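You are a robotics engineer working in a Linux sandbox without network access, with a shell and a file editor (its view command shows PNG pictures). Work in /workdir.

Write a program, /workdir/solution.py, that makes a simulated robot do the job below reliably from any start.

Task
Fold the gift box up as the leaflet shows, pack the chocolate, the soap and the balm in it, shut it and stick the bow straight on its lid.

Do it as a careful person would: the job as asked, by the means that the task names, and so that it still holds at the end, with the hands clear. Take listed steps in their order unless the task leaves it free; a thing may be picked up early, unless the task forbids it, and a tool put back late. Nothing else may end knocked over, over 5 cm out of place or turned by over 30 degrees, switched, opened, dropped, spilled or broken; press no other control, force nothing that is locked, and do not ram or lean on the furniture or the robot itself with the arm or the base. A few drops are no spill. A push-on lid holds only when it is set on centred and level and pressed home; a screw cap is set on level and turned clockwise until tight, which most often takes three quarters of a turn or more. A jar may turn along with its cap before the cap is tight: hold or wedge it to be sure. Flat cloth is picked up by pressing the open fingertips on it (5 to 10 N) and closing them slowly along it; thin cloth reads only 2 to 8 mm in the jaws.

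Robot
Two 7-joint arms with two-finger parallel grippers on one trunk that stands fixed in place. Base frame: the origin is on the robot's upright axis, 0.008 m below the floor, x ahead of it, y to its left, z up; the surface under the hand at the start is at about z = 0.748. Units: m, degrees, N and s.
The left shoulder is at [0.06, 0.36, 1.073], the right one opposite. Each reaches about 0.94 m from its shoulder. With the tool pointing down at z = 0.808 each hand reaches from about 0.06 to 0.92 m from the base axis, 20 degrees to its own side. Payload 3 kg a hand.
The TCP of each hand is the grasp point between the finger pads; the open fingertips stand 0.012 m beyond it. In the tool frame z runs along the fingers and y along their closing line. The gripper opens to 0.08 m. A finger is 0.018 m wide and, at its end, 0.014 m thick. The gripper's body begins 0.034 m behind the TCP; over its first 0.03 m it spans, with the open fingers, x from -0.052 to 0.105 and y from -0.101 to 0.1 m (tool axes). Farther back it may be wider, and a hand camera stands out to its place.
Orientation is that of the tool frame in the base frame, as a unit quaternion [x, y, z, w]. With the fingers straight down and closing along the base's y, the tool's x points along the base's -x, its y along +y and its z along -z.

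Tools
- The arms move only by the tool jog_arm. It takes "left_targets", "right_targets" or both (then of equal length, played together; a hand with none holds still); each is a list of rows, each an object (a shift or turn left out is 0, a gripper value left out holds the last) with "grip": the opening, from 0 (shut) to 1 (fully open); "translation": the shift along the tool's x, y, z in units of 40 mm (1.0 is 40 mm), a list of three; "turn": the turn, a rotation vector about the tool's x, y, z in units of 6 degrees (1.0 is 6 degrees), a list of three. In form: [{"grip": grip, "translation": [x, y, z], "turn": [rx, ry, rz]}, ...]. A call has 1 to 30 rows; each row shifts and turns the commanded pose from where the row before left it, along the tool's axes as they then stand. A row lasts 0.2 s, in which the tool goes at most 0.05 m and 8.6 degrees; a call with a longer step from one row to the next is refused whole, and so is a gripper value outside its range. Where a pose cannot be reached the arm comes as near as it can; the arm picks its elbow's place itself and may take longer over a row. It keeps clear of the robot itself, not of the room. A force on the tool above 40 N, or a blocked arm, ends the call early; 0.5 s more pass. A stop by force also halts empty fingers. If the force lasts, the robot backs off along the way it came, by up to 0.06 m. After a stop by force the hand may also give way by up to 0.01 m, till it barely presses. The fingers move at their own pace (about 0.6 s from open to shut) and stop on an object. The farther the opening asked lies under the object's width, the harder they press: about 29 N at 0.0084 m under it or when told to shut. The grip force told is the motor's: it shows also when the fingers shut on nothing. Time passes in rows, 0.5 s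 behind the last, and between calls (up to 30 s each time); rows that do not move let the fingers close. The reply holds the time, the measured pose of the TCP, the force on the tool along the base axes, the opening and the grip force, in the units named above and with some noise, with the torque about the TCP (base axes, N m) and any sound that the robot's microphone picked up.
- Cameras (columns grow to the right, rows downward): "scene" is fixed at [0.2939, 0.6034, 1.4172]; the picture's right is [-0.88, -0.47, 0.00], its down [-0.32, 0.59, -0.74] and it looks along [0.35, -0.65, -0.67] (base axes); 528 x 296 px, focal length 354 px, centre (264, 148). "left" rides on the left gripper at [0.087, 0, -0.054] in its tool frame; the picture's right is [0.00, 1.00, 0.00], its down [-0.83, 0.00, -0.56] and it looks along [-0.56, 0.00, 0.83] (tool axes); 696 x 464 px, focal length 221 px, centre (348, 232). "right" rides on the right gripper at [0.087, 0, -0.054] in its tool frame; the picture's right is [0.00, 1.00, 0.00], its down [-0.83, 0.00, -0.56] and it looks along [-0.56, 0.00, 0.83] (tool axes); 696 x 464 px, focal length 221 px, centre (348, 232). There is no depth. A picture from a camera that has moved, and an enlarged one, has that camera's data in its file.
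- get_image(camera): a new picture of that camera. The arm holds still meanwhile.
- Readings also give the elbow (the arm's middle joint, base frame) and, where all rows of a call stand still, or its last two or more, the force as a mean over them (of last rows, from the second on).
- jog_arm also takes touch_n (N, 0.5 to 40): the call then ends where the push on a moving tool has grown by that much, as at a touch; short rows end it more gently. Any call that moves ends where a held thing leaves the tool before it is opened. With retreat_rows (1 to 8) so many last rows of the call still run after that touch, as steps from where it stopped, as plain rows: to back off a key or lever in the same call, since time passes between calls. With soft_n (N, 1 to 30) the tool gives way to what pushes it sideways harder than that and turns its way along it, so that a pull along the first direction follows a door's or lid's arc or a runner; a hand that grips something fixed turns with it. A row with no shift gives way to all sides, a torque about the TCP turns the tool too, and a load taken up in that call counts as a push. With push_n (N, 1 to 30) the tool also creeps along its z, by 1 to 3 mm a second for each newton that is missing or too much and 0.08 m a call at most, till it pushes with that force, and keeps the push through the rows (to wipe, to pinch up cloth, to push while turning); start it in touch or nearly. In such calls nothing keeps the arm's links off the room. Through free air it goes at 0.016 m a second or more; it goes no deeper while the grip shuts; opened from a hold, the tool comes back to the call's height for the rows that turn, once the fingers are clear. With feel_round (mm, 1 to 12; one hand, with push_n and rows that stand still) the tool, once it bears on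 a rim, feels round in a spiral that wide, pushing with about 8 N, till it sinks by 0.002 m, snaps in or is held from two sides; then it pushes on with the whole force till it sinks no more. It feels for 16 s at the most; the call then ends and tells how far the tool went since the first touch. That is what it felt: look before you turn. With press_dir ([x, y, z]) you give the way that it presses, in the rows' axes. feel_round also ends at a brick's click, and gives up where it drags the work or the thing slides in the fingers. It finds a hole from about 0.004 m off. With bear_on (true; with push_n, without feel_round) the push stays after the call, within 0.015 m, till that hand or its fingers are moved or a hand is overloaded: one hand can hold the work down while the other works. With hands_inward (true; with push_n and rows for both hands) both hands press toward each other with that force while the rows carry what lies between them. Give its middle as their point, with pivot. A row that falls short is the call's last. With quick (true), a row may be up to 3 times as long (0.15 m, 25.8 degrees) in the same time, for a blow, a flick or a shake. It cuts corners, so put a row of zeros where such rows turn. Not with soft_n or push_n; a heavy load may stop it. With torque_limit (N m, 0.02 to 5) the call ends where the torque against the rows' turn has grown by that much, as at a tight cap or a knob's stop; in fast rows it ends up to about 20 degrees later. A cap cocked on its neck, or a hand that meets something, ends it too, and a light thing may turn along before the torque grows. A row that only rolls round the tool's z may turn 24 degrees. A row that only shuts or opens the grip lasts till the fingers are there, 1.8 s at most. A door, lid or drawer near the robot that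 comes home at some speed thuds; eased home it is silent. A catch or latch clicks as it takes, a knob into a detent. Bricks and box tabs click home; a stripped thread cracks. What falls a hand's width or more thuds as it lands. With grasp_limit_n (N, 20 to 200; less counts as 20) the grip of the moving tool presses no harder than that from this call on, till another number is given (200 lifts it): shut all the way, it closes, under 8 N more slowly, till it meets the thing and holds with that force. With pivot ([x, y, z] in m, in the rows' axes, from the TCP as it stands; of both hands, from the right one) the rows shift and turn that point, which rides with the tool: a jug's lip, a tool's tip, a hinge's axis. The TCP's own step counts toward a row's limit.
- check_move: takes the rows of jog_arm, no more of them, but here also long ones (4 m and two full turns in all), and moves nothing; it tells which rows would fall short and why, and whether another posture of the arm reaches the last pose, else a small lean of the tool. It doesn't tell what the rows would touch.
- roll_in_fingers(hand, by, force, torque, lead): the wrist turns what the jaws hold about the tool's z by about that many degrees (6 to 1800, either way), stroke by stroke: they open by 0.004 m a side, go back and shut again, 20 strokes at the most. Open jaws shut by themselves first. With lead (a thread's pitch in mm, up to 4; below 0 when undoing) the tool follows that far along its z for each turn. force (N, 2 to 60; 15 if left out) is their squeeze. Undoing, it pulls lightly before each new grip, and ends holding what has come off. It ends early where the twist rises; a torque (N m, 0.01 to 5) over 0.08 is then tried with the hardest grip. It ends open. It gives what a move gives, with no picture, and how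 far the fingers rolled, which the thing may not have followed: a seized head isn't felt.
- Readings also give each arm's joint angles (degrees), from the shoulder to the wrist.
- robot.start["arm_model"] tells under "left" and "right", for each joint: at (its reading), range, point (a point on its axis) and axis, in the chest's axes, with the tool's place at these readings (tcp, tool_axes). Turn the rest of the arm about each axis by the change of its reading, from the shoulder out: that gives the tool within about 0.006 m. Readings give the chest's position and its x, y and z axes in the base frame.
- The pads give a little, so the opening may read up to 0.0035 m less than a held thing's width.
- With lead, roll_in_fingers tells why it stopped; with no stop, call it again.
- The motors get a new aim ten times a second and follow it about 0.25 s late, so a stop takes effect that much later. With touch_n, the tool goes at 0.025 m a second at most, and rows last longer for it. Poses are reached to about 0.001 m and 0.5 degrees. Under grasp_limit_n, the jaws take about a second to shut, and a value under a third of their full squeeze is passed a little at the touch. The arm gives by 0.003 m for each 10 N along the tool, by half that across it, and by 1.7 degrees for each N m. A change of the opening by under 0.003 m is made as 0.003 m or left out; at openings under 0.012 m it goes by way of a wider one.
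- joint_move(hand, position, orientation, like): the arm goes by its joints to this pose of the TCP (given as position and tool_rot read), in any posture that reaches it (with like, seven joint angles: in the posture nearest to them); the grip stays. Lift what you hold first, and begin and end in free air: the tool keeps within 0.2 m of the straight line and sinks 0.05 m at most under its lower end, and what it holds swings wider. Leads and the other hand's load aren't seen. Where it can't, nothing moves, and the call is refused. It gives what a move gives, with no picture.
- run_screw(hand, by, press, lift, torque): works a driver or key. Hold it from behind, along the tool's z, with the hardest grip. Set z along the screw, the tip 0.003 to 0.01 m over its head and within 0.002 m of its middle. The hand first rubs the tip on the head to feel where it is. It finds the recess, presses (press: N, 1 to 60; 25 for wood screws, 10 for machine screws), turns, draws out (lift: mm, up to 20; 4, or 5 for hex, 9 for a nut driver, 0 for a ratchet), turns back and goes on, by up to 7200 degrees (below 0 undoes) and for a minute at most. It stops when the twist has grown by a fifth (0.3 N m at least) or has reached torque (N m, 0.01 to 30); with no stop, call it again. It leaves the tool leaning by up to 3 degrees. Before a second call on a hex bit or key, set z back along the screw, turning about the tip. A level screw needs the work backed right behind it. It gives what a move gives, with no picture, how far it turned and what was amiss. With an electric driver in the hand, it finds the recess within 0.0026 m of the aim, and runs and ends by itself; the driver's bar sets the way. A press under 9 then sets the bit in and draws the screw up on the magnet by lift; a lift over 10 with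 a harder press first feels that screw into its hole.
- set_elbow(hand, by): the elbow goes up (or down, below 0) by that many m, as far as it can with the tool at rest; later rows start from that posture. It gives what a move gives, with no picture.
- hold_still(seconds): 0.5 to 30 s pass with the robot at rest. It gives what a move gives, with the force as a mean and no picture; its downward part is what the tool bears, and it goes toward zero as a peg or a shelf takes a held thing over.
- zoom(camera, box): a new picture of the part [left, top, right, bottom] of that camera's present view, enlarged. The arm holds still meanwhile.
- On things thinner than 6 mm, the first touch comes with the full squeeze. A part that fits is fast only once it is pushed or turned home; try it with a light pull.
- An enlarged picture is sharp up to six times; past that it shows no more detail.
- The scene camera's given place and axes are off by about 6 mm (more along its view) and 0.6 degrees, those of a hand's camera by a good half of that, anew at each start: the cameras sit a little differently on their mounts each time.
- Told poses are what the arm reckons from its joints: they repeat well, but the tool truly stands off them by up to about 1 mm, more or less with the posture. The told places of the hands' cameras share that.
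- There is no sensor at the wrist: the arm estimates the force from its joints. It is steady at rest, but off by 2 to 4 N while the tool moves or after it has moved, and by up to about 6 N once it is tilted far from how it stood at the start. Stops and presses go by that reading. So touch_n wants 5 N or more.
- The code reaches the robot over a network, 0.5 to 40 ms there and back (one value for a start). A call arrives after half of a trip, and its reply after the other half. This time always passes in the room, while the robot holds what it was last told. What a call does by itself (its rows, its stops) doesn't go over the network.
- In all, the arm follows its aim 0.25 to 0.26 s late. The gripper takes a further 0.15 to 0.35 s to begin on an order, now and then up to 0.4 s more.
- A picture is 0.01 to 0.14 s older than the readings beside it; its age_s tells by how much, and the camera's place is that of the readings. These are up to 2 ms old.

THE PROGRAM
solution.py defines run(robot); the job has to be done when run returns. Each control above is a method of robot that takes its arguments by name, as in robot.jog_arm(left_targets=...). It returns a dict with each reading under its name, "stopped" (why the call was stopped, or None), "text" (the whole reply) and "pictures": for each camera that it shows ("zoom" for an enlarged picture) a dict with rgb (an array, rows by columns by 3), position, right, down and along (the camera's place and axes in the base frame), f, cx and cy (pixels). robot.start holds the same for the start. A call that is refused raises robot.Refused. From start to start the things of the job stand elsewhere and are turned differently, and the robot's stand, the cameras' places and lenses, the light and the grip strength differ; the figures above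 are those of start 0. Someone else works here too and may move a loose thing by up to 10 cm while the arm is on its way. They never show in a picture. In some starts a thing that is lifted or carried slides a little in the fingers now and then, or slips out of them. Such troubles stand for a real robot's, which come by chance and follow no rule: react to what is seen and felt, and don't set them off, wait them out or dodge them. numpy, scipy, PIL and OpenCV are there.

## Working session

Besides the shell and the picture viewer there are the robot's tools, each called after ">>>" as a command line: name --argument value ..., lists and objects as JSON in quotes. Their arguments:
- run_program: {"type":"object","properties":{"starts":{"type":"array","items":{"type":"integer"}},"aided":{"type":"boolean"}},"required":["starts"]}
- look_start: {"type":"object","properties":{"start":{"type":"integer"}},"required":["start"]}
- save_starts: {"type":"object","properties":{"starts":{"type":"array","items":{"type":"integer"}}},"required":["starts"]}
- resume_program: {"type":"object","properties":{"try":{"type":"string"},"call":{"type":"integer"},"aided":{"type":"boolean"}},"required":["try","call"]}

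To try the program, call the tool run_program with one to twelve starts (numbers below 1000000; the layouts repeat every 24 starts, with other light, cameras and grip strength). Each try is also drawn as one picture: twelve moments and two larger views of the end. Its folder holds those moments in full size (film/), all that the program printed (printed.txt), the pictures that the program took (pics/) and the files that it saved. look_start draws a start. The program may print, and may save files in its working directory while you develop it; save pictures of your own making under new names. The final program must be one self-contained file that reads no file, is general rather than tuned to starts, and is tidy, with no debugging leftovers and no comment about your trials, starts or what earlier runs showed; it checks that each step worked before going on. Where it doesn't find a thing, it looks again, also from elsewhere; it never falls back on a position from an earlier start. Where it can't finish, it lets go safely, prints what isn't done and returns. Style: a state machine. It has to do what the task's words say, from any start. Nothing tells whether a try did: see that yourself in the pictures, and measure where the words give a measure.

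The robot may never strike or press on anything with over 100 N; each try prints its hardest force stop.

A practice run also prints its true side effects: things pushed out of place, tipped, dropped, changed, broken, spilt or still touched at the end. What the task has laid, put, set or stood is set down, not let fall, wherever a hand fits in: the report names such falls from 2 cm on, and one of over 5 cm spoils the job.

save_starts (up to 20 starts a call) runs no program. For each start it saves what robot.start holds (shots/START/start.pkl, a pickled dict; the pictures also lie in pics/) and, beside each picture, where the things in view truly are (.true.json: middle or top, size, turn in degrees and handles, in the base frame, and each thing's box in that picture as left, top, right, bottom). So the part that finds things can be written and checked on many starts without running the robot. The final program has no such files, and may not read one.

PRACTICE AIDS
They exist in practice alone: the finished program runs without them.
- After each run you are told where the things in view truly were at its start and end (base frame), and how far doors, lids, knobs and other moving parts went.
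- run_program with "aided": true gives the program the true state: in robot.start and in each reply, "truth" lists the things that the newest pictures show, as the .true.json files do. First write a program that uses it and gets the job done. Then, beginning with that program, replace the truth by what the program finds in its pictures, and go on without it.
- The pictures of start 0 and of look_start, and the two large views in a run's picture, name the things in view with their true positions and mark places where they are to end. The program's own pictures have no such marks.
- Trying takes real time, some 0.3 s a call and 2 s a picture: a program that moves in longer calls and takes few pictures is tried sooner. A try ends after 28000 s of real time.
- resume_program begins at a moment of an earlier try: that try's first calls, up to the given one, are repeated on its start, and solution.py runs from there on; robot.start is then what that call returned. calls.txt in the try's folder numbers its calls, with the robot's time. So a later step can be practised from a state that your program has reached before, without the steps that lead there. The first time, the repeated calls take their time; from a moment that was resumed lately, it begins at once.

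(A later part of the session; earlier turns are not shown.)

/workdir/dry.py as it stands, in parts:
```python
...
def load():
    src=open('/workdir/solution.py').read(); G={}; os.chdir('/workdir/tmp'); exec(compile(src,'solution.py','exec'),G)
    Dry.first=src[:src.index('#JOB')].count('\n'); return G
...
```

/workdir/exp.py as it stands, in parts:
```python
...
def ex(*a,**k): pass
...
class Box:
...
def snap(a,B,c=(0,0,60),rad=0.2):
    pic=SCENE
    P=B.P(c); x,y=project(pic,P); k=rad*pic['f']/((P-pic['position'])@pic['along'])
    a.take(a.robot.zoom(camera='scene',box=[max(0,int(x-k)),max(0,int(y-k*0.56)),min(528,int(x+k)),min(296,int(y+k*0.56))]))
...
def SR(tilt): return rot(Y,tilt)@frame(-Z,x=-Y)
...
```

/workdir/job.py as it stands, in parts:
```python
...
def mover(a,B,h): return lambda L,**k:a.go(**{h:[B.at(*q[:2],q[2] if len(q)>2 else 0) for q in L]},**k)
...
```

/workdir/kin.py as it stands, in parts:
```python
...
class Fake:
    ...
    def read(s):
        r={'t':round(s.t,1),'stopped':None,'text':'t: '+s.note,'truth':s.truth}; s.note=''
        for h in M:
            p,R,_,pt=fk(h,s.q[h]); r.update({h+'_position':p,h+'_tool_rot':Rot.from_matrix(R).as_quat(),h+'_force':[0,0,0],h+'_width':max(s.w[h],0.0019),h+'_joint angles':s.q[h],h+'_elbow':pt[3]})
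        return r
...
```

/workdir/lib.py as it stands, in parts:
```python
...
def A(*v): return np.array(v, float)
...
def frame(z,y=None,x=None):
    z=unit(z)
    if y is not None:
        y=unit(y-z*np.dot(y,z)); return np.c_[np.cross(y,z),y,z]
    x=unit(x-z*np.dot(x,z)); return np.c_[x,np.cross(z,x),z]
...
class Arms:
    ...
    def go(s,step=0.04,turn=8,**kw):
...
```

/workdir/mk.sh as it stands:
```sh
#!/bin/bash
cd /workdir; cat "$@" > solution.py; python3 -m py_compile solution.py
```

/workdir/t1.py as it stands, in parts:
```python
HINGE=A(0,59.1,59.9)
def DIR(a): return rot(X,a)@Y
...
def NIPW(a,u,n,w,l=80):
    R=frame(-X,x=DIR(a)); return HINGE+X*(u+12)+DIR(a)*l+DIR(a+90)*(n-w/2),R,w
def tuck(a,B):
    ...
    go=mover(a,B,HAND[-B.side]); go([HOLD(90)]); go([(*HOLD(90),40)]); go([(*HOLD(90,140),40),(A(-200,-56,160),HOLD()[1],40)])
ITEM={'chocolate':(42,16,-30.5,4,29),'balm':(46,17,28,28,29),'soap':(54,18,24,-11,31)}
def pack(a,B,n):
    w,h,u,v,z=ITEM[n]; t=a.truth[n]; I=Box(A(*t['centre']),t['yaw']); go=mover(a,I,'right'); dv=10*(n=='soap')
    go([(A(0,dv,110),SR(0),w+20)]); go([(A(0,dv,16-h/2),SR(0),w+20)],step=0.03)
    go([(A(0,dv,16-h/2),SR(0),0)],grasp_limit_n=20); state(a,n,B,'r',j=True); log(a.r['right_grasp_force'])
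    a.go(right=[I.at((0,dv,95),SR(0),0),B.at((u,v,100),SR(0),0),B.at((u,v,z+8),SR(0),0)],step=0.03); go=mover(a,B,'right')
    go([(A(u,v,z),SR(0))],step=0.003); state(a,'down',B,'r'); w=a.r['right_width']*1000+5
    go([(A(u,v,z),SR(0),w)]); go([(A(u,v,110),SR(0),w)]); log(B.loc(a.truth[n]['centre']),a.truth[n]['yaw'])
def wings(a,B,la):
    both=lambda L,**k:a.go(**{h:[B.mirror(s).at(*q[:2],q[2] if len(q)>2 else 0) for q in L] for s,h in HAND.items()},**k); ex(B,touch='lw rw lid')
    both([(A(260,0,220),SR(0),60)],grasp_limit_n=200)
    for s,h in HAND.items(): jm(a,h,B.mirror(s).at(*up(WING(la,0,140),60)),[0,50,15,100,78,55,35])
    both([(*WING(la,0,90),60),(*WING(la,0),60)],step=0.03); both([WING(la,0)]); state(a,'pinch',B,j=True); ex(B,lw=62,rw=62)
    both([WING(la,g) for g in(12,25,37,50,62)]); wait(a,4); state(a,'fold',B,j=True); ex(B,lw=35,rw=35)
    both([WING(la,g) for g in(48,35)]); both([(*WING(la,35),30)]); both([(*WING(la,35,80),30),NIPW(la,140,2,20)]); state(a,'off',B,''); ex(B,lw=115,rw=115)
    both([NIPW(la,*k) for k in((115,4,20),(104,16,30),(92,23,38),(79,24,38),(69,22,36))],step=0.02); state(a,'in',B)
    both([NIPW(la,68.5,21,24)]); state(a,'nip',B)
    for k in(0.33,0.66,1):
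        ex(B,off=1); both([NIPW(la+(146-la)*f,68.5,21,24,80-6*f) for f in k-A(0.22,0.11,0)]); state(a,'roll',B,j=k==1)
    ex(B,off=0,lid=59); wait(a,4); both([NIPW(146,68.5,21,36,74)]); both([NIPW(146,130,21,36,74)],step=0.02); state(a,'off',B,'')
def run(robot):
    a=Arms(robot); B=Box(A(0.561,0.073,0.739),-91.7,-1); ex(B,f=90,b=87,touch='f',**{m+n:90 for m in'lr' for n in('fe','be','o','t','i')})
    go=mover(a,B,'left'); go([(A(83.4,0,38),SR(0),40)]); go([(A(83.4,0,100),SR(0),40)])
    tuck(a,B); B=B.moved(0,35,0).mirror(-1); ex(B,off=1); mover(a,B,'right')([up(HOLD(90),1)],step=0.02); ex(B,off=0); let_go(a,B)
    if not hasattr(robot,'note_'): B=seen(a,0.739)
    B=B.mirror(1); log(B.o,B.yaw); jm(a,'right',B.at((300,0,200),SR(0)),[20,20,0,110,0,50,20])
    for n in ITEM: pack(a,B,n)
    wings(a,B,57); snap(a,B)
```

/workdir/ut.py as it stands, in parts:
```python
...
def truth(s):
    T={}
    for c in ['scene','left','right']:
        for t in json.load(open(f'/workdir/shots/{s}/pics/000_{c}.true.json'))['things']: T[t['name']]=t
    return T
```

```bash
cd /workdir && cat kin.py dry.py geo.py
```

```text
import pickle,numpy as np
from lib import *
ST=pickle.load(open('/workdir/shots/19/start.pkl','rb'))
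M={h:{k:np.array(v,float) for k,v in m.items()} for h,m in ST['arm_model'].items()}
C=A(*ST['chest position']); LIM=M['left']['range']
def rod(a,t):
    K=np.array([[0,-a[2],a[1]],[a[2],0,-a[0]],[-a[1],a[0],0]]); return np.eye(3)+np.sin(t)*K+(1-np.cos(t))*K@K
def fk(h,q):
    m=M[h]; R=np.eye(3); t=C.copy(); ax=[];pt=[]
    for i in range(7):
        a=unit(m['axis'][i]);p=m['point'][i]
        ax.append(R@a);pt.append(R@p+t)
        Q=rod(a,np.radians(q[i]-m['at'][i])); t=t+R@(p-Q@p); R=R@Q
    p=R@m['tcp']+t; ax=np.array(ax);pt=np.array(pt)
    return p,R@m['tool_axes'].T,np.vstack([np.cross(ax,p-pt).T,ax.T]),pt
def step(h,q,p,R,W=np.ones(7),n=4):
    q=q.copy()
    for _ in range(n):
        p0,R0,J,_=fk(h,q); E=R@R0.T
        e=np.r_[p-p0,0.5*A(E[2,1]-E[1,2],E[0,2]-E[2,0],E[1,0]-E[0,1])]
        w=W.copy()
        for _ in range(3):
            dq=np.degrees(w*(J.T@np.linalg.solve((J*w)@J.T+1e-5*np.eye(6),e)))
            bad=((q+dq<LIM[:,0])|(q+dq>LIM[:,1]))&(w>0)
            if not bad.any(): break
            w[bad]=0
        q=np.clip(q+dq*min(1,10/(np.abs(dq).max()+1e-9)),LIM[:,0],LIM[:,1])
        if np.abs(e).max()<2e-3: break
    return q,np.linalg.norm(p-fk(h,q)[0])
class Fake:
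    """kinematics only"""
    class Refused(Exception): pass
    def __init__(s,st=ST,truth=None):
        s.q={h:A(*st[h+'_joint angles']) for h in M}; s.w={h:0.08 for h in M}; s.t=0; s.truth=truth; s.note=''
        s.c={h:fk(h,s.q[h])[:2] for h in M}; s.start=s.read(); s.trace={h:[] for h in M}
    def read(s):
        r={'t':round(s.t,1),'stopped':None,'text':'t: '+s.note,'truth':s.truth}; s.note=''
        for h in M:
            p,R,_,pt=fk(h,s.q[h]); r.update({h+'_position':p,h+'_tool_rot':Rot.from_matrix(R).as_quat(),h+'_force':[0,0,0],h+'_width':max(s.w[h],0.0019),h+'_joint angles':s.q[h],h+'_elbow':pt[3]})
        return r
    def jog_arm(s,**k):
        for h in M:
            rows=k.get(h+'_targets') or []
            for row in rows:
                p,R=s.c[h]; d=R@A(*row.get('translation',(0,0,0)))*0.04; rv=np.radians(A(*row.get('turn',(0,0,0)))*6)
                q0=s.q[h]
                for f in(0.5,1):
                    s.c[h]=(p+d*f,R@Rot.from_rotvec(rv*f).as_matrix()); s.q[h],e=step(h,s.q[h],*s.c[h])
                if e>0.002: s.note=f'\n{h} SHORT {e:.3f}'
                s.trace[h].append(s.q[h]); s.w[h]=row.get('grip',s.w[h]/0.08)*0.08
            if rows: n=len(rows)
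        s.t+=0.2*n+0.5; return s.read()
    def hold_still(s,seconds): s.t+=seconds; return s.read()
    def zoom(s,**k): return {}
def family(h,q,n=60):
    """self motion through q"""
    p,R=fk(h,q)[:2]; out=[]
    for sg in(-1,1):
        c=q.copy(); d=None; L=[]
        for i in range(n):
            v=np.linalg.svd(fk(h,c)[2])[2][-1]
            v=v*(sg*np.sign(v[2]) if d is None else np.sign(v@d)); d=v
            c=c+v*6
            if ((c<LIM[:,0])|(c>LIM[:,1])).any(): break
            c,_=step(h,c,p,R); L.append(c)
        out=L[::-1]+[q] if sg<0 else out+L
    return np.array(out)
"""dry.py RUN T | START : kinematic run of solution.py with clearance warnings (uses ex() notes for the box's shape)"""
import sys,pickle,os,inspect,numpy as np
from lib import *
import kin,geo
from scipy.spatial import ConvexHull
def near(h,p,R,like):
    q=np.clip(A(*like),kin.LIM[:,0]+1,kin.LIM[:,1]-1); p0,R0=kin.fk(h,q)[:2]; rv=Rot.from_matrix(R0.T@R).as_rotvec()
    for f in np.linspace(0.1,1,10): q,e=kin.step(h,q,p0+(p-p0)*f,R0@Rot.from_rotvec(rv*f).as_matrix(),n=8)
    F=kin.family(h,q,25); return F[np.argmin(((F-like)**2).sum(1))],e
def seg(a,b,c,d):
    s=np.linspace(0,1,12)[:,None]; return np.linalg.norm((a+(b-a)*s)[:,None]-(c+(d-c)*s)[None],axis=2).min()
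class Dry(kin.Fake):
    B=None; k={}; geom=True; out=print; lim=5; jlim=8
    def note_(s,B,**k):
        s.B=B; s.k={**s.k,**k}; s.P=geo.S(geo.panels(**{n:v for n,v in s.k.items() if v is not None})) if s.geom and not s.k.get('off') else {}
    def joint_move(s,hand,position,orientation,like=None):
        s.c[hand]=(A(*position),Rot.from_quat(orientation).as_matrix()); s.q[hand],e=near(hand,*s.c[hand],like)
        s.W={}; s.check([hand]); s.report('JM SHORT' if e>0.002 else ''); s.t+=3; return s.read()
    def jog_arm(s,**k):
        hs=[h for h in kin.M if k.get(h+'_targets')]; n=len(k[hs[0]+'_targets']); s.W={}; note=''
        for i in range(n):
            for h in hs:
                r=k[h+'_targets'][i]; assert np.linalg.norm(r['translation'])<=1.25 and (np.linalg.norm(r['turn'])<=8.6/6 or np.linalg.norm(r['turn'][:2])<1e-6),r
            note=kin.Fake.jog_arm(s,**{h+'_targets':k[h+'_targets'][i:i+1] for h in hs})['text'][4:] or note; s.t-=0.5; s.check(hs,i)
        s.t+=0.5; s.report(note); return s.read()
    def check(s,hs,i=0):
        def w(n,d):
            if d<s.W.get(n,(1e9,))[0]: s.W[n]=(d,i)
        for h in hs:
            m=np.minimum(s.q[h]-kin.LIM[:,0],kin.LIM[:,1]-s.q[h])
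            for j in np.where(m<s.jlim)[0]: w(f'{h[0]}J{j+1}',m[j])
        pt={h:kin.fk(h,s.q[h])[3] for h in kin.M}
        L={h:[(pt[h][3],pt[h][4]),(pt[h][4],s.c[h][0]-s.c[h][1][:,2]*0.21),(s.c[h][0]-s.c[h][1][:,2]*0.26,s.c[h][0]-s.c[h][1][:,2]*0.17)] for h in kin.M}
        d=min(seg(*x,*y) for x in L['left'] for y in L['right'])*1000-115
        if d<10: w('arms',d)
        if s.B is None: return
        B=s.B
        for h in hs:
            d=(pt[h][4][2]-B.o[2])*1000-60
            if d<35 and (B.R.T@(pt[h][4]-B.o))[1]>-0.14: w(h[0]+'.wrist5/table',d)
        if not s.geom: return
        H={h:geo.hand(B.R.T@(s.c[h][0]-B.o)*1000,B.R.T@s.c[h][1],s.w[h]*1000) for h in kin.M}
        O={'o.'+n:geo.hs(q) for n,q in H['left' if hs[-1]=='right' else 'right'].items()} if np.linalg.norm(s.c['left'][0]-s.c['right'][0])<0.3 else {}
        for h in hs:
            for n,q in H[h].items():
                fin=n[0]=='f'; on=q[q[:,1]>-100]
                if len(on) and on[:,2].min()<(0 if fin else 12 if on[np.argmin(on[:,2]),0]<250 else 36): w(f'{h[0]}.{n}/table',on[:,2].min())
                lo,hi=q.min(0)-s.lim,q.max(0)+s.lim; e=None
                for m,p in {**s.P,**(O if h==hs[-1] else {})}.items():
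                    if fin and m in s.k.get('touch','').split(): continue
                    p=p[((p>lo)&(p<hi)).all(1)]
                    if len(p):
                        e=ConvexHull(q).equations if e is None else e
                        d=(p@e[:,:3].T+e[:,3]).max(1).min()
                        if d<(2 if fin else s.lim): w(f'{h[0]}.{n[:2] if fin else n}/{m}',d)
    def report(s,note):
        if s.W or note:
            ln=[f.lineno for f in inspect.stack(0) if f.filename=='solution.py' and f.lineno>s.first]
            s.out(f'L{ln[0]-s.first if ln else 0}',note,' '.join(f'{n}:{d:.0f}@{i}' for n,(d,i) in s.W.items()))
def load():
    src=open('/workdir/solution.py').read(); G={}; os.chdir('/workdir/tmp'); exec(compile(src,'solution.py','exec'),G)
    Dry.first=src[:src.index('#JOB')].count('\n'); return G
def start(a):
    if len(a)==2:
        import glob
        L=pickle.load(open(glob.glob(f'/workdir/runs/{a[0]}*/states.pkl')[0],'rb')); L=[r for r in L if r['t']<=float(a[1])+0.05]
        return L[-1],list({t['name']:t for r in L for t in r.get('truth') or []}.values())
    import ut
    return pickle.load(open(f'/workdir/shots/{a[0]}/start.pkl','rb')),list(ut.truth(int(a[0])).values())
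if __name__=='__main__':
    G=load(); R=Dry(*start(sys.argv[1:])); G['ex']=R.note_
    G['state']=lambda a,tag,*x,j=False,**k:j and print(' ',tag,*[np.round(R.q[h]).astype(int).tolist() for h in kin.M])
    G['run'](R); print('t',round(R.t))
"""clearance checker, box frame, mm. panels(angles) ; hand(p,R,w) ; clear(...) ; draw(...)"""
import numpy as np, cv2
from scipy.spatial import ConvexHull
from lib import A,unit,rot,X,Y,Z,frame
EAR=[(0,2.3),(48.5,2.3),(52.5,6),(52.5,42.5),(27,56.5),(0,58.5)]
WING=[(0,3),(22,12),(37,27),(52.5,50),(52.5,87),(0,106)]
def panels(**k):
    g=lambda n:k.get(n,0)
    P={}
    def add(n,o,a,b,pts): P[n]=np.array([o+a*x+b*y for x,y in pts])
    rc=lambda w,h:[(-w,0),(w,0),(w,h),(-w,h)]
    add('base',A(0,-56,0),X,Y,rc(85.7,112))
    for n,s in(('f',-1),('b',1)):
        R=rot(X,s*g(n)); d=R@Y*s; nn=R@Z; o=A(0,56*s,0)
        add(n,o,X,d,rc(83.5,60))
        for m,t in(('l',-1),('r',1)):
            e=np.radians(g(m+n+'e')); add(m+n+'e',o+X*83.5*t,X*t*np.cos(e)+nn*np.sin(e),d,EAR)
    o=o+d*60; R=rot(X,g('b')+g('lid')); d=R@Y; nn=R@Z
    add('lid',o,X,d,rc(77.5,110))
    for m,t in(('l',-1),('r',1)):
        e=np.radians(g(m+'w')); add(m+'w',o+X*77.5*t,X*t*np.cos(e)+nn*np.sin(e),d,WING)
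    add('tuck',o+d*110,X,rot(X,g('b')+g('lid')+g('tuck'))@Y,[(-74,0),(74,0),(74,35),(68,49),(54,55),(-54,55),(-68,49),(-74,35)])
    for m,t in(('l',-1),('r',1)):
        o=A(85.7*t,0,0); a=0
        for n,L,w0,w1 in(('o',60,56,56),('t',4.7,55,55),('i',59.5,54,51)):
            a+=np.radians(g(m+n)); d=X*t*np.cos(a)+Z*np.sin(a)
            add(m+n,o,Y,d,[(-w0,0),(w0,0),(w1,L),(-w1,L)]); o=o+d*L
    if 'T' in k:
        R,c=k['T']; P={n:(q-c)@R.T+c for n,q in P.items()}
    return P
def fr(*L): return np.array([(x,y,z) for z,x0,x1,y0,y1 in L for x in(x0,x1) for y in(y0,y1)],float)
def hand(p,R,w=0):
    H={}
    for n,s in(('f+',1),('f-',-1)):
        a=s*w/2
        H[n+'t']=fr((12,-9,9,a,a+s*14),(-6,-9,9,a,a+s*15))
        H[n+'k']=fr((-6,-9,9,a+s,a+s*15),(-25,-10.5,10.5,a+s,a+s*25),(-37,-10.5,10.5,a+s,a+s*25))
    H['body']=fr((-35,-19,19,-100,100),(-60,-26,26,-102,102),(-100,-31,31,-102,102),(-125,-31,31,-98,98))
    H['block']=fr((-48,-52,-30,-20,20),(-85,-52,-30,-20,20))
    H['cam']=fr((-48,72,106,-15,15),(-85,72,108,-15,15))
    H['brk']=fr((-62,25,72,-15,15),(-85,25,72,-15,15))
    H['wrist']=np.array([(46*np.cos(t),46*np.sin(t),z) for t in np.arange(12)*np.pi/6 for z in(-108,-260)])
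    return {n:q@R.T+p for n,q in H.items()}
def samp(q,d=2.5):
    c=q.mean(0); out=[]
    for a,b in zip(q,np.roll(q,-1,0)):
        n=int(np.linalg.norm(b-a)/d)+1; e=a+(b-a)*(np.arange(n)/n)[:,None]
        out+=[c+(e-c)*s for s in np.linspace(1,0.05,12)]
    return np.vstack(out)
def hs(q):
    h=ConvexHull(q); E={tuple(sorted((s[i],s[i-1]))) for s in h.simplices for i in range(3)}
    return np.vstack([q[a]+(q[b]-q[a])*np.linspace(0,1,25)[:,None] for a,b in E])
def dist(q,pts):
    e=ConvexHull(q).equations
    return (pts@e[:,:3].T+e[:,3]).max(1).min()
def clear(H,P=None,H2=None,lim=8,edge=-1e9):
    out=[]
    S={n:samp(q) for n,q in (P or {}).items()}
    S.update({'o.'+n:hs(q) for n,q in (H2 or {}).items()})
    for n,q in H.items():
        s=hs(q); d=np.maximum(s[:,2]+0.75,edge-s[:,1]).min()
        if d<lim: out.append(f'{n}/table {d:.0f}')
        lo,hi=q.min(0)-lim,q.max(0)+lim
        for m,s in S.items():
            s=s[((s>lo)&(s<hi)).all(1)]
            if len(s):
                d=dist(q,s)
                if d<lim: out.append(f'{n}/{m} {d:.0f}')
    return ', '.join(out)
def draw(scenes,out,views=((0,0),(90,0),(0,90)),S=300,sc=0.6,c=(0,0,70)):
    rows=[]
    for az,el in views:
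        row=[]
        V=rot(Z,az)@rot(X,-el)
        for items in scenes:
            im=np.full((S,S,3),255,np.uint8)
            f=lambda q:np.int32(np.c_[S/2+sc*((q-c)@V[:,0]),S/2-sc*((q-c)@V[:,2])]*8)
            for D,col in zip(items,[(60,60,220),(200,80,0),(0,150,0)]):
                for n,q in D.items(): cv2.polylines(im,[cv2.convexHull(f(q))],True,col,1,cv2.LINE_AA,3)
            row.append(im)
        rows.append(np.hstack(row))
    cv2.imwrite(out,np.vstack(rows))
def mind(H,P,skip=(),H2=None):
    best=(99,'')
    for n,q in H.items():
        d=q[:,2].min()
        if d<best[0]: best=(d,n+'/table')
        for m,s in P.items():
            if m in skip and n[0]=='f': continue
            d=dist(q,s)
            if d<best[0]: best=(d,n+'/'+m)
    return round(float(best[0]),1),best[1]
def S(P,H=None): return {**{n:samp(q,5) for n,q in P.items()},**{'o.'+n:hs(q) for n,q in (H or {}).items()}}
```

```bash
cd /workdir && sed -i "s/h+'_force':\[0,0,0\],/h+'_force':[0,0,0],h+'_grasp_force':0,/" kin.py && ./mk.sh lib.py exp.py job.py t1.py && python3 dry.py 039 224.7; cat ut.py; cat runs/039_start19/log.txt | tail -30
```

```text
  pinch [-40, 61, 82, 103, -60, 78, -34] [-21, 56, 55, 120, -68, 31, -10]
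  fold [-39, 55, 67, 120, -134, 51, 18] [-21, 56, 55, 120, -68, 31, -10]
L43  l.f+/lid:-1@0 l.f-/lid:0@0 l.body/tuck:-5@0
  chocolate [-80, 52, 88, 131, -86, 46, -34] [5, 36, -2, 119, 3, 25, -18]
L43  r.body/lo:4@2 r.body/lt:4@2 r.body/li:4@2
L43  r.body/lo:4@0 r.body/lt:4@0 r.body/li:4@0
  balm [-80, 52, 88, 131, -86, 46, -34] [13, 43, -1, 105, 1, 32, -7]
L101  r.block/lid:-3@15
L43  r.block/lid:-5@2 r.body/ro:4@2 r.body/rt:4@2 r.body/ri:4@2
L43  r.body/ro:4@0 r.body/rt:4@0 r.body/ri:4@0 r.block/lid:-5@0
L43  r.block/lid:5@0
  soap [-80, 52, 88, 131, -86, 46, -34] [14, 33, -2, 124, 2, 23, -9]
  pinch [-14, 55, 14, 91, 77, 86, 69] [-6, 54, 20, 94, 88, 72, 66]
L105  rJ5:0@8
  fold [1, 26, 15, 120, 150, 27, 29] [71, 42, -42, 110, 163, 26, 58]
L105  l.body/table:-8@5 r.body/table:-8@5
  roll [-19, 47, 21, 113, 78, 78, -33] [55, 56, -40, 114, 131, 107, -23]
L105  l.body/table:-3@0 r.body/table:-3@0
L105  l.body/table:-3@0 r.body/table:-3@0
t 93
import json,numpy as np,cv2,glob,pickle
from PIL import Image
from lib import *
def load(f):
    d=json.load(open(f[:-4]+'.json'))
    for k in('position','right','down','along'): d[k]=np.array(d[k])
    d['rgb']=np.array(Image.open(f).convert('RGB')); return d
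def rect(pic,o,ex,ey,xr,yr,res):
    xs=np.arange(xr[0],xr[1],res);ys=np.arange(yr[1],yr[0],-res)
    P=o+xs[None,:,None]*ex+ys[:,None,None]*ey
    uv=(project(pic,P)-0.5).astype(np.float32)
    im=cv2.remap(pic['rgb'],uv[...,0],uv[...,1],cv2.INTER_LINEAR)
    h,w=pic['rgb'].shape[:2]
    ok=(uv[...,0]>0)&(uv[...,0]<w-1)&(uv[...,1]>0)&(uv[...,1]<h-1)
    return im,ok
def truth(s):
    T={}
    for c in ['scene','left','right']:
        for t in json.load(open(f'/workdir/shots/{s}/pics/000_{c}.true.json'))['things']: T[t['name']]=t
    return T
pinch 172.0 b=87 f=89 rbe=90 rfe=90 ri=90 ro=90 rt=89 | 0,0,0 y0 t0 R[-59.7,-56.7,46.7]F[1,-1,0]w1.8J[-22,57,56,120,-69,32,-9]
fe 186.6 lfe=136 | 0,0,0 y0 t0 L[80.4,-28.9,43.6]F[-1,1,-2]w0.0J[-9,31,22,134,113,41,12]
be 198.2 b=89 lbe=129 lfe=79 | -1,1,0 y0 t0 L[82.6,27.3,41.7]F[-1,0,0]w0.0J[-12,43,18,118,81,57,19]
off 200.1 lbe=75 | -1,1,0 y0 t0 
under 202.4  | 0,3,17 y0 t18 L[218.1,-35.7,21.3]F[0,0,2]w0.0
scoop 203.9 li=11 lo=15 lt=12 | -1,3,0 y-1 t0 
up 208.3 b=87 lfe=89 li=6 lo=85 | -1,2,0 y0 t0 
rel 210.0 li=1 lo=42 lt=6 | -1,2,0 y0 t0 
105 217.5 lbe=89 li=9 lo=89 lt=94 | 0,1,0 y0 t0 L[73.7,0.2,59.2]F[0,-3,2]w38.2
shut 223.5 li=108 lt=73 | 1,2,0 y0 t0 L[84.3,0.0,35.9]F[0,-4,6]w6.4 R[-58.5,-55.2,46.4]F[-2,1,6]w1.9
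```

View /workdir/tmp/leaf.png

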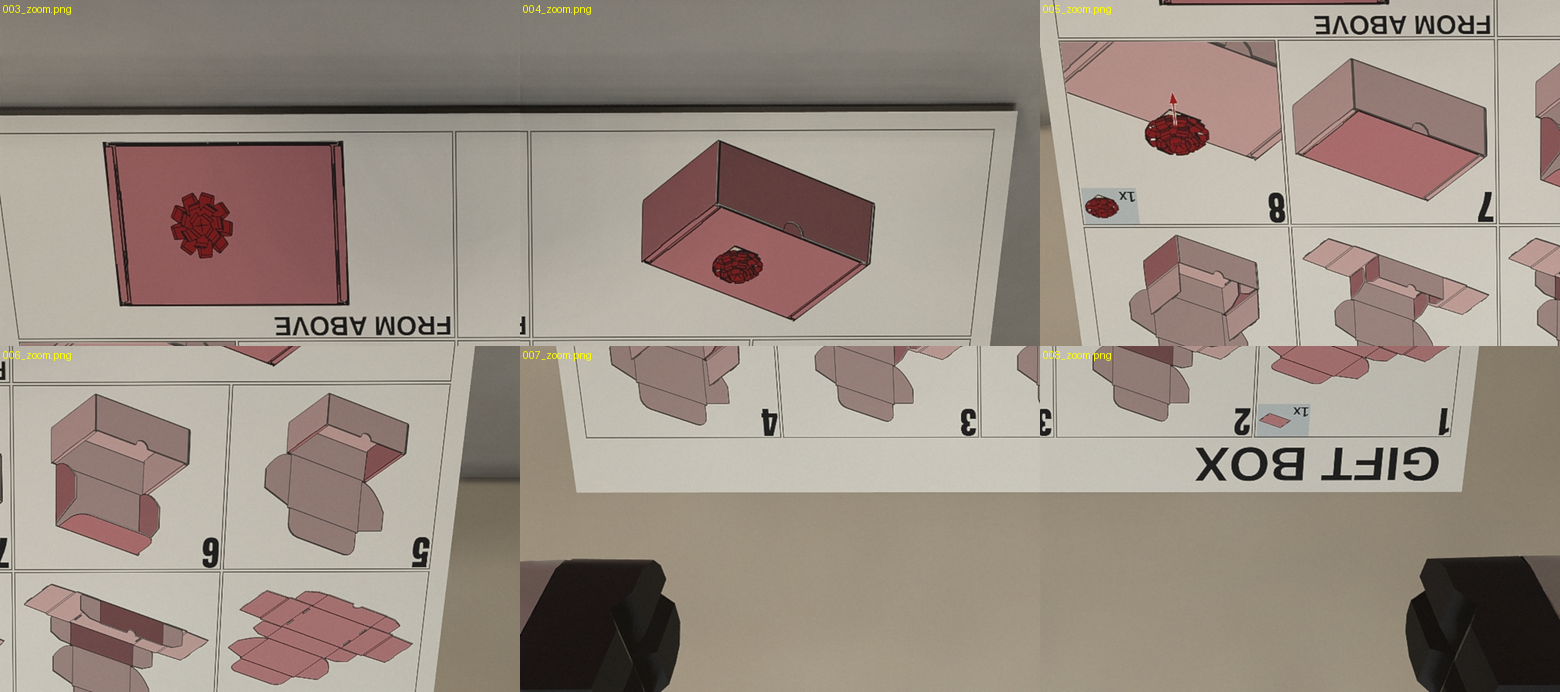

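View /workdir/start0/pics/000_scene.png

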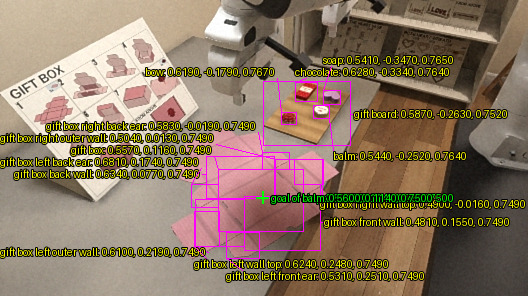

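```bash
cd /workdir && python3 - <<'E'
s=open('t1.py').read()
s=s.replace("""    R=frame(-X,x=DIR(a)); return HINGE+X*(u+12)+DIR(a)*l+DIR(a+90)*(n-w/2),R,w""","""    R=frame(-X+DIR(a+90)*0.3,x=DIR(a)); return HINGE+X*u+DIR(a)*l+DIR(a+90)*n-R@A(0,-w/2,12),R,w""")
s=s.replace("'balm':(46,17,28,28,29)","'balm':(46,17,28,26,29)").replace("'soap':(54,18,24,-11,31)","'soap':(54,18,24,-14,31)")
s=s.replace("[0,50,15,100,78,55,35]","[-25,55,35,95,60,86,60]")
open('t1.py','w').write(s)
E
./mk.sh lib.py exp.py job.py t1.py && python3 dry.py 039 224.7; python3 -c "
import kin; print(kin.LIM)"
```

```text
  pinch [-40, 61, 82, 103, -60, 78, -34] [-21, 56, 55, 120, -68, 31, -10]
  fold [-39, 55, 67, 120, -134, 51, 18] [-21, 56, 55, 120, -68, 31, -10]
L43  l.f+/lid:-1@0 l.f-/lid:0@0 l.body/tuck:-5@0
  chocolate [-80, 52, 88, 131, -86, 46, -34] [5, 36, -2, 119, 3, 25, -18]
L43  r.body/lo:4@2 r.body/lt:4@2 r.body/li:4@2
L43  r.body/lo:4@0 r.body/lt:4@0 r.body/li:4@0
  balm [-80, 52, 88, 131, -86, 46, -34] [13, 43, -1, 105, 1, 32, -7]
L101  r.block/lid:-1@15
L43  r.block/lid:-4@2 r.body/ro:4@2 r.body/rt:4@2 r.body/ri:4@2
L43  r.body/ro:4@0 r.body/rt:4@0 r.body/ri:4@0 r.block/lid:-4@0
  soap [-80, 52, 88, 131, -86, 46, -34] [14, 33, -2, 124, 2, 23, -9]
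  pinch [-27, 58, 29, 92, 66, 77, 72] [-17, 59, 35, 94, 77, 63, 67]
L105  rJ5:1@8
  fold [-14, 30, 31, 119, 153, 24, 19] [73, 43, -45, 110, 162, 27, 62]
L105  r.body/table:35@6 r.wrist/table:35@7
L105  r.wrist/table:35@0
  roll [-36, 52, 43, 113, 50, 59, -16] [61, 58, -50, 110, 120, 103, -17]
t 93
[[-164.  164.]
 [ -99.   99.]
 [-164.  164.]
 [   6.  174.]
 [-164.  164.]
 [ -33.  179.]
 [-209.  119.]]
```

```bash
cd /workdir && sed -i 's/\[-25,55,35,95,60,86,60\]/[-40,75,65,95,25,70,70]/' t1.py && ./mk.sh lib.py exp.py job.py t1.py && python3 dry.py 039 224.7 | tail -8
```

```text
L105  lJ2:1@0
L105  lJ2:2@0
L105  lJ2:2@5
L105  lJ2:0@5
  roll [-65, 99, 71, 115, -23, 47, 30] [60, 57, -48, 110, 119, 102, -18]
L105  lJ2:0@0
L105  lJ2:1@0
t 93
```

```bash
cd /workdir && sed -i 's/\[-40,75,65,95,25,70,70\]/[-25,55,35,95,60,86,60]/' t1.py && ./mk.sh lib.py exp.py job.py t1.py
```

```text
(no output)
```

>>> resume_program --try "039_start19" --call 104 --aided true

```text
start 19: the program crashed; ended at 273 s after 25 calls; force stops 2, the hardest at 80 N; side effects: balm tin is still touched; picture: runs/040_start19/film.png
truly, at the start (base frame, m): gift box middle [0.6, 0.074, 0.739], turned -84.0 degrees; chocolate middle [0.636, -0.328, 0.754], turned -71.0 degrees; gift box inside top [0.604, 0.075, 0.74], turned -84.0 degrees; soap middle [0.594, -0.251, 0.755], turned -71.0 degrees; balm middle [0.684, -0.221, 0.754], turned -71.0 degrees; bow middle [0.779, -0.266, 0.757], turned -71.0 degrees; gift box front wall middle [0.515, 0.065, 0.739], turned to 0.0 degrees (shut 90.0, open 0.0); gift box left front ear middle [0.505, 0.173, 0.739], turned to -0.0 degrees (shut 90.0, open 0.0); gift box left outer wall middle [0.588, 0.19, 0.739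], turned to -0.0 degrees (shut 90.0, open 0.0); gift box left wall top middle [0.584, 0.222, 0.739], turned to 0.0 degrees (shut 90.0, open 0.0); gift box back wall middle [0.686, 0.083, 0.739], turned to -0.0 degrees (shut 90.0, open 0.0); gift box right front ear middle [0.528, -0.042, 0.739], turned to -0.0 degrees (shut 90.0, open 0.0); gift box left inner wall middle [0.581, 0.254, 0.739], turned to 0.0 degrees (shut 90.0, open 0.0); gift box left back ear middle [0.673, 0.191, 0.739], turned to 0.0 degrees (shut 90.0, open 0.0); gift box right outer wall middle [0.612, -0.041, 0.739], turned to -0.0 degrees (shut 90.0, open 0.0); gift box right wall top middle [0.616, -0.073, 0.739], turned to 0.0 degrees (shut 90.0, open 0.0)
truly, at the end (base frame, m): gift box middle [0.596, 0.073, 0.739], turned -92.0 degrees; chocolate middle [0.601, 0.103, 0.748], turned -92.0 degrees; gift box inside top [0.6, 0.073, 0.74], turned -92.0 degrees; soap middle [0.594, -0.251, 0.755], turned -71.0 degrees; balm middle [0.681, -0.273, 0.754], turned -70.0 degrees; bow middle [0.779, -0.266, 0.757], turned -71.0 degrees; gift board middle [0.689, -0.265, 0.742], turned -71.0 degrees; gift box left lid wing middle [0.683, 0.171, 0.848], turned to 0.0 degrees (shut 90.0, open 0.0); gift box right lid wing middle [0.677, -0.029, 0.848], turned to 1.4 degrees (shut 90.0, open 0.0); gift box right back ear middle [0.625, -0.011, 0.768], turned to 89.5 degrees (shut 90.0, open 0.0); gift box right outer wall middle [0.593, -0.013, 0.769], turned to 89.5 degrees (shut 90.0, open 0.0); gift box right wall top middle [0.593, -0.011, 0.799], turned to 88.9 degrees (shut 90.0, open 0.0); gift box right inner wall middle [0.593, -0.008, 0.769], turned to 90.4 degrees (shut 90.0, open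 0.0); gift box left wall top middle [0.598, 0.157, 0.799], turned to 94.6 degrees (shut 90.0, open 0.0); gift box tuck flap middle [0.693, 0.07, 0.918], turned to 56.8 degrees (shut 90.0, open 0.0); gift box left outer wall middle [0.598, 0.159, 0.769], turned to 89.6 degrees (shut 90.0, open 0.0)
truly, parts that move: gift box front wall turns from 90 (shut) to 0 (open) degrees: 0 at the start, 0 to 90.2 on the way, 89.9 at the end; gift box left front ear turns from 90 (shut) to 0 (open) degrees: -0 at the start, -0 to 137.2 on the way, 89.5 at the end; gift box left outer wall turns from 90 (shut) to 0 (open) degrees: -0 at the start, -0 to 90.4 on the way, 89.6 at the end; gift box left wall top turns from 90 (shut) to 0 (open) degrees: 0 at the start, 0 to 103 on the way, 94.6 at the end; gift box back wall turns from 90 (shut) to 0 (open) degrees: -0 at the start, -0 to 89.2 on the way, 89.1 at the end; gift box right front ear turns from 90 (shut) to 0 (open) degrees: -0 at the start, -0 to -0 on the way, -0 at the end; gift box left inner wall turns from 90 (shut) to 0 (open) degrees: 0 at the start, 0 to 107.5 on the way, 84.7 at the end; gift box left back ear turns from 90 (shut) to 0 (open) degrees: 0 at the start, -1.2 to 129.9 on the way, 89.5 at the end
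Traceback (most recent call last):
  File "solution.py", line 277, in run
    for n in ITEM: pack(a,B,n)
                   ~~~~^^^^^^^
  File "solution.py", line 254, in pack
    go([(A(0,dv,110),SR(0),w+20)]); go([(A(0,dv,16-h/2),SR(0),w+20)],step=0.03)
                                    ~~^^^^^^^^^^^^^^^^^^^^^^^^^^^^^^^^^^^^^^^^^
  File "solution.py", line 198, in <lambda>
    def mover(a,B,h): return lambda L,**k:a.go(**{h:[B.at(*q[:2],q[2] if len(q)>2 else 0) for q in L]},**k)
                                          ~~~~^^^^^^^^^^^^^^^^^^^^^^^^^^^^^^^^^^^^^^^^^^^^^^^^^^^^^^^^^^^^^
  File "solution.py", line 64, in go
    return s.play(paths,**kw)
           ~~~~~~^^^^^^^^^^^^
  File "solution.py", line 48, in play
    if 'touch_n' not in kw: raise RuntimeError(r['stopped'] or r['text'][r['text'].find('out of reach')-12:][:300])
                            ^^^^^^^^^^^^^^^^^^^^^^^^^^^^^^^^^^^^^^^^^^^^^^^^^^^^^^^^^^^^^^^^^^^^^^^^^^^^^^^^^^^^^^^
RuntimeError: stopped in row 4 (right hand): the force on the tool passed its limit at 76 N (the readings are from after the stop); the commanded pose is now the measured one
```

```bash
cd /workdir && cat runs/040_start19/log.txt; tail -26 runs/040_start19/calls.txt | cut -c1-70
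```

```text
pinch 235.8 b=89 f=90 lid=-3 rbe=90 ri=90 ro=90 rt=89 | 0,0,0 y-0 t0 L[44.9,67.3,216.0]F[-1,-2,1]w1.9J[-40,82,96,102,-78,96,-29] stops so far: 1, the hardest at 80 N
fold 242.4 b=87 lfe=90 lid=-52 tuck=108 | 0,0,0 y-0 t0 L[44.5,112.3,151.6]F[2,-2,1]w1.9J[-48,79,78,123,-143,66,2] stops so far: 1, the hardest at 80 N
off 247.2 b=89 li=85 lo=90 lt=95 | 0,0,0 y-0 t0  stops so far: 1, the hardest at 80 N
[0.5959846  0.07196168 0.739     ] -91.7
chocolate 260.5 lbe=90 lid=-28 tuck=61 | 0,0,0 y-0 t0 R[398.3,51.9,22.5]F[2,-1,1]w41.6J[6,36,-2,119,3,25,-18] stops so far: 1, the hardest at 80 N
20.2
down 266.3  | 0,0,0 y-0 t0 R[-30.8,4.1,28.6]F[1,-1,-1]w41.6 stops so far: 1, the hardest at 80 N
[-31.17344557   4.09240708   9.        ] -92.0
104 224.7 s jog_arm
105 226.6 s jog_arm
106 227.5 s jog_arm
107 229.2 s jog_arm
108 233.3 s joint_move
109 234.4 s jog_arm
110 235.8 s jog_arm
111 237.9 s jog_arm
112 242.4 s hold_still
113 243.9 s jog_arm
114 245.1 s jog_arm
115 247.2 s jog_arm
116 248.1 s jog_arm
117 248.8 s jog_arm
118 249.9 s jog_arm
119 251.7 s jog_arm
120 254.6 s joint_move
121 256.8 s jog_arm
122 258.8 s jog_arm
123 260.5 s jog_arm
124 265.2 s jog_arm
125 266.3 s jog_arm
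126 267.8 s jog_arm
127 268.9 s jog_arm
128 271.2 s jog_arm
129 272.6 s jog_arm
```

View /workdir/runs/040_start19/film.png

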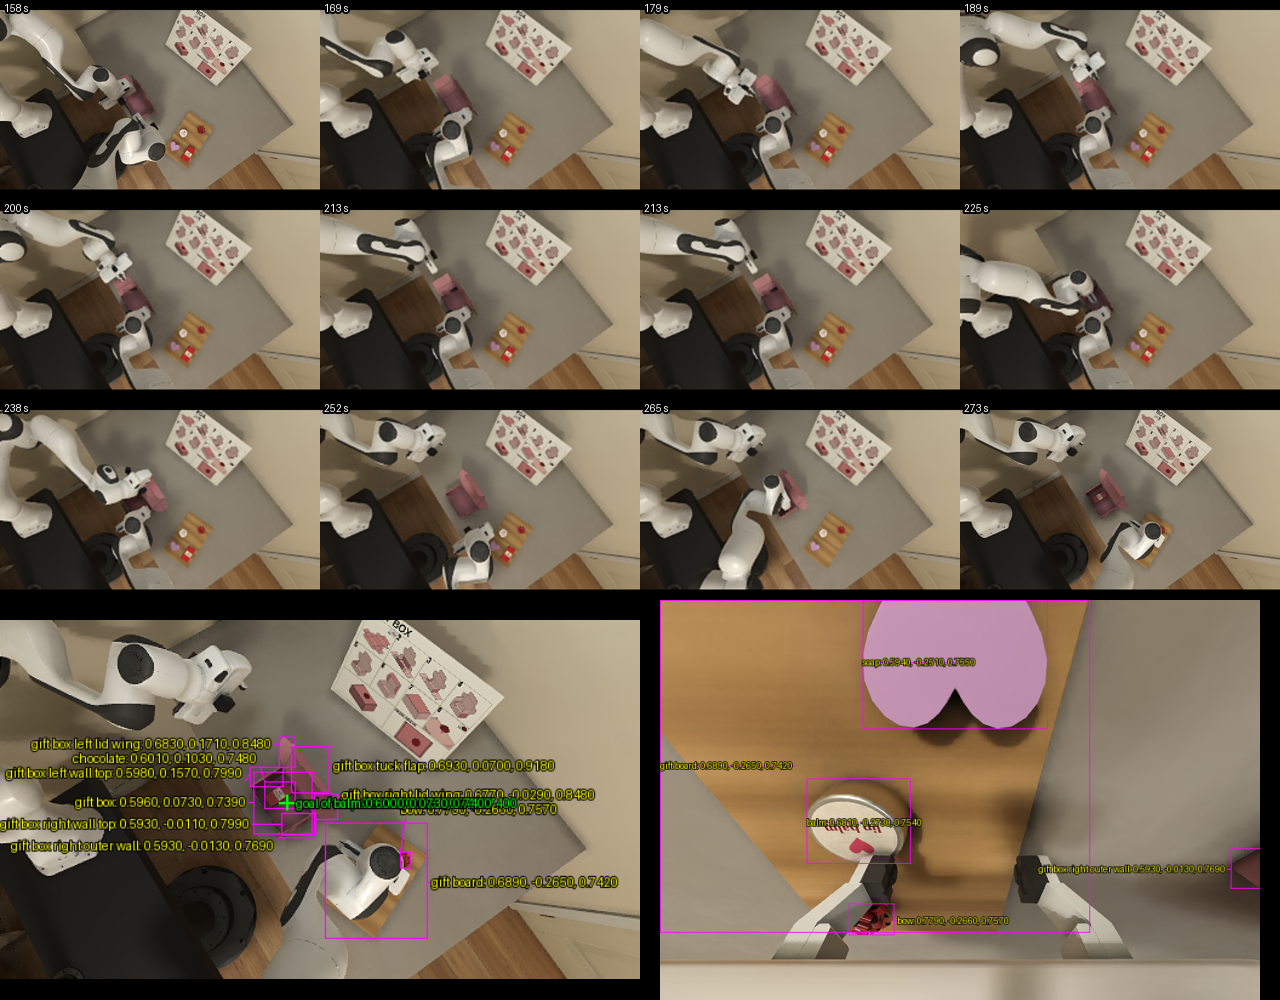

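```bash
cd /workdir && python3 - <<'E'
import pickle
for r in pickle.load(open('runs/040_start19/states.pkl','rb'))[-10:]:
    print(r['t'],[t['centre'] for t in r['truth'] if t['name']=='balm'],r['right_position'])
E
python3 - <<'E'
s=open('/workdir/t1.py').read()
s=s.replace("go([(A(0,dv,110),SR(0),w+20)]); go([(A(0,dv,16-h/2),SR(0),w+20)],step=0.03)","go([(A(0,dv,110),SR(0),w+20)]); t=a.truth[n]; I=Box(A(*t['centre']),t['yaw']); go=mover(a,I,'right'); go([(A(0,dv,40),SR(0),w+20)]); go([(A(0,dv,16-h/2),SR(0),w+20)],touch_n=8)")
s=s[:s.index('def run')]+'''def run(robot):
    a=Arms(robot); B=Box(A(0.596,0.072,0.739),-91.7,1); ex(B,f=90,b=87,lid=-30,tuck=61,touch='f',**{m+n:90 for m in'lr' for n in('fe','be','o','t','i')})
    for n in('balm','soap'): pack(a,B,n)
    wings(a,B,60); snap(a,B)
'''
open('/workdir/t1.py','w').write(s)
E
./mk.sh lib.py exp.py job.py t1.py
```

```text
254.6 [[0.684, -0.221, 0.754]] [0.5871, -0.2284, 0.9387]
256.8 [[0.684, -0.221, 0.754]] [0.6364, -0.3279, 0.8646]
258.8 [[0.684, -0.221, 0.754]] [0.6359, -0.3278, 0.7615]
260.5 [[0.684, -0.221, 0.754]] [0.636, -0.3277, 0.7615]
265.2 [[0.684, -0.221, 0.754]] [0.6011, 0.1028, 0.7756]
266.3 [[0.684, -0.221, 0.754]] [0.601, 0.1026, 0.7676]
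267.8 [[0.684, -0.221, 0.754]] [0.601, 0.1026, 0.7675]
268.9 [[0.684, -0.221, 0.754]] [0.6008, 0.1023, 0.8474]
271.2 [[0.684, -0.221, 0.754]] [0.6842, -0.221, 0.8632]
272.6 [[0.681, -0.273, 0.754]] [0.6853, -0.2208, 0.7753]
```

>>> resume_program --try "040_start19" --call 128 --aided true

```text
start 19: the program ran to its end; ended at 341 s after 35 calls; force stops 1, the hardest at 80 N; side effects: none; picture: runs/041_start19/film.png
truly, at the start (base frame, m): gift box middle [0.6, 0.074, 0.739], turned -84.0 degrees; chocolate middle [0.636, -0.328, 0.754], turned -71.0 degrees; gift box inside top [0.604, 0.075, 0.74], turned -84.0 degrees; soap middle [0.594, -0.251, 0.755], turned -71.0 degrees; balm middle [0.684, -0.221, 0.754], turned -71.0 degrees; bow middle [0.779, -0.266, 0.757], turned -71.0 degrees; gift box front wall middle [0.515, 0.065, 0.739], turned to 0.0 degrees (shut 90.0, open 0.0); gift box left front ear middle [0.505, 0.173, 0.739], turned to -0.0 degrees (shut 90.0, open 0.0); gift box left outer wall middle [0.588, 0.19, 0.739], turned to -0.0 degrees (shut 90.0, open 0.0); gift box left wall top middle [0.584, 0.222, 0.739], turned to 0.0 degrees (shut 90.0, open 0.0); gift box back wall middle [0.686, 0.083, 0.739], turned to -0.0 degrees (shut 90.0, open 0.0); gift box right front ear middle [0.528, -0.042, 0.739], turned to -0.0 degrees (shut 90.0, open 0.0); gift box left inner wall middle [0.581, 0.254, 0.739], turned to 0.0 degrees (shut 90.0, open 0.0); gift box left back ear middle [0.673, 0.191, 0.739], turned to 0.0 degrees (shut 90.0, open 0.0); gift box right outer wall middle [0.612, -0.041, 0.739], turned to -0.0 degrees (shut 90.0, open 0.0); gift box right wall top middle [0.616, -0.073, 0.739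], turned to 0.0 degrees (shut 90.0, open 0.0)
truly, at the end (base frame, m): gift box middle [0.585, 0.045, 0.739], turned -95.0 degrees; chocolate middle [0.591, 0.078, 0.748], turned -98.0 degrees; gift box inside top [0.589, 0.045, 0.74], turned -95.0 degrees; soap middle [0.554, 0.035, 0.749], turned -97.0 degrees; bow middle [0.779, -0.266, 0.757], turned -71.0 degrees; gift box right lid wing middle [0.587, -0.035, 0.838], turned to 83.3 degrees (shut 90.0, open 0.0); gift box right wall top middle [0.578, -0.038, 0.799], turned to 88.8 degrees (shut 90.0, open 0.0); gift box right outer wall middle [0.578, -0.04, 0.769], turned to 89.6 degrees (shut 90.0, open 0.0); gift box right inner wall middle [0.579, -0.035, 0.769], turned to 90.5 degrees (shut 90.0, open 0.0); gift box right back ear middle [0.609, -0.04, 0.767], turned to 89.5 degrees (shut 90.0, open 0.0); gift box left lid wing middle [0.6, 0.125, 0.838], turned to 83.3 degrees (shut 90.0, open 0.0); gift box left wall top middle [0.592, 0.129, 0.799], turned to 94.5 degrees (shut 90.0, open 0.0); gift box left outer wall middle [0.592, 0.131, 0.769], turned to 89.6 degrees (shut 90.0, open 0.0); gift box left inner wall middle [0.592, 0.126, 0.769], turned to 84.8 degrees (shut 90.0, open 0.0); gift box lid middle [0.614, 0.043, 0.847], turned to 26.6 degrees (shut 90.0, open 0.0); gift box left front ear middle [0.56, 0.131, 0.767], turned to 89.5 degrees (shut 90.0, open 0.0)
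truly, parts that move: gift box front wall turns from 90 (shut) to 0 (open) degrees: 0 at the start, 0 to 89.9 on the way, 89.3 at the end; gift box left front ear turns from 90 (shut) to 0 (open) degrees: -0 at the start, -0 to 89.5 on the way, 89.5 at the end; gift box left outer wall turns from 90 (shut) to 0 (open) degrees: -0 at the start, -0 to 89.6 on the way, 89.6 at the end; gift box left wall top turns from 90 (shut) to 0 (open) degrees: 0 at the start, 0 to 94.6 on the way, 94.5 at the end; gift box back wall turns from 90 (shut) to 0 (open) degrees: -0 at the start, -0 to 89.5 on the way, 89.5 at the end; gift box right front ear turns from 90 (shut) to 0 (open) degrees: -0 at the start, -0 to 89.5 on the way, 89.5 at the end; gift box left inner wall turns from 90 (shut) to 0 (open) degrees: 0 at the start, 0 to 84.8 on the way, 84.8 at the end; gift box left back ear turns from 90 (shut) to 0 (open) degrees: 0 at the start, 0 to 89.5 on the way, 89.5 at the end
```

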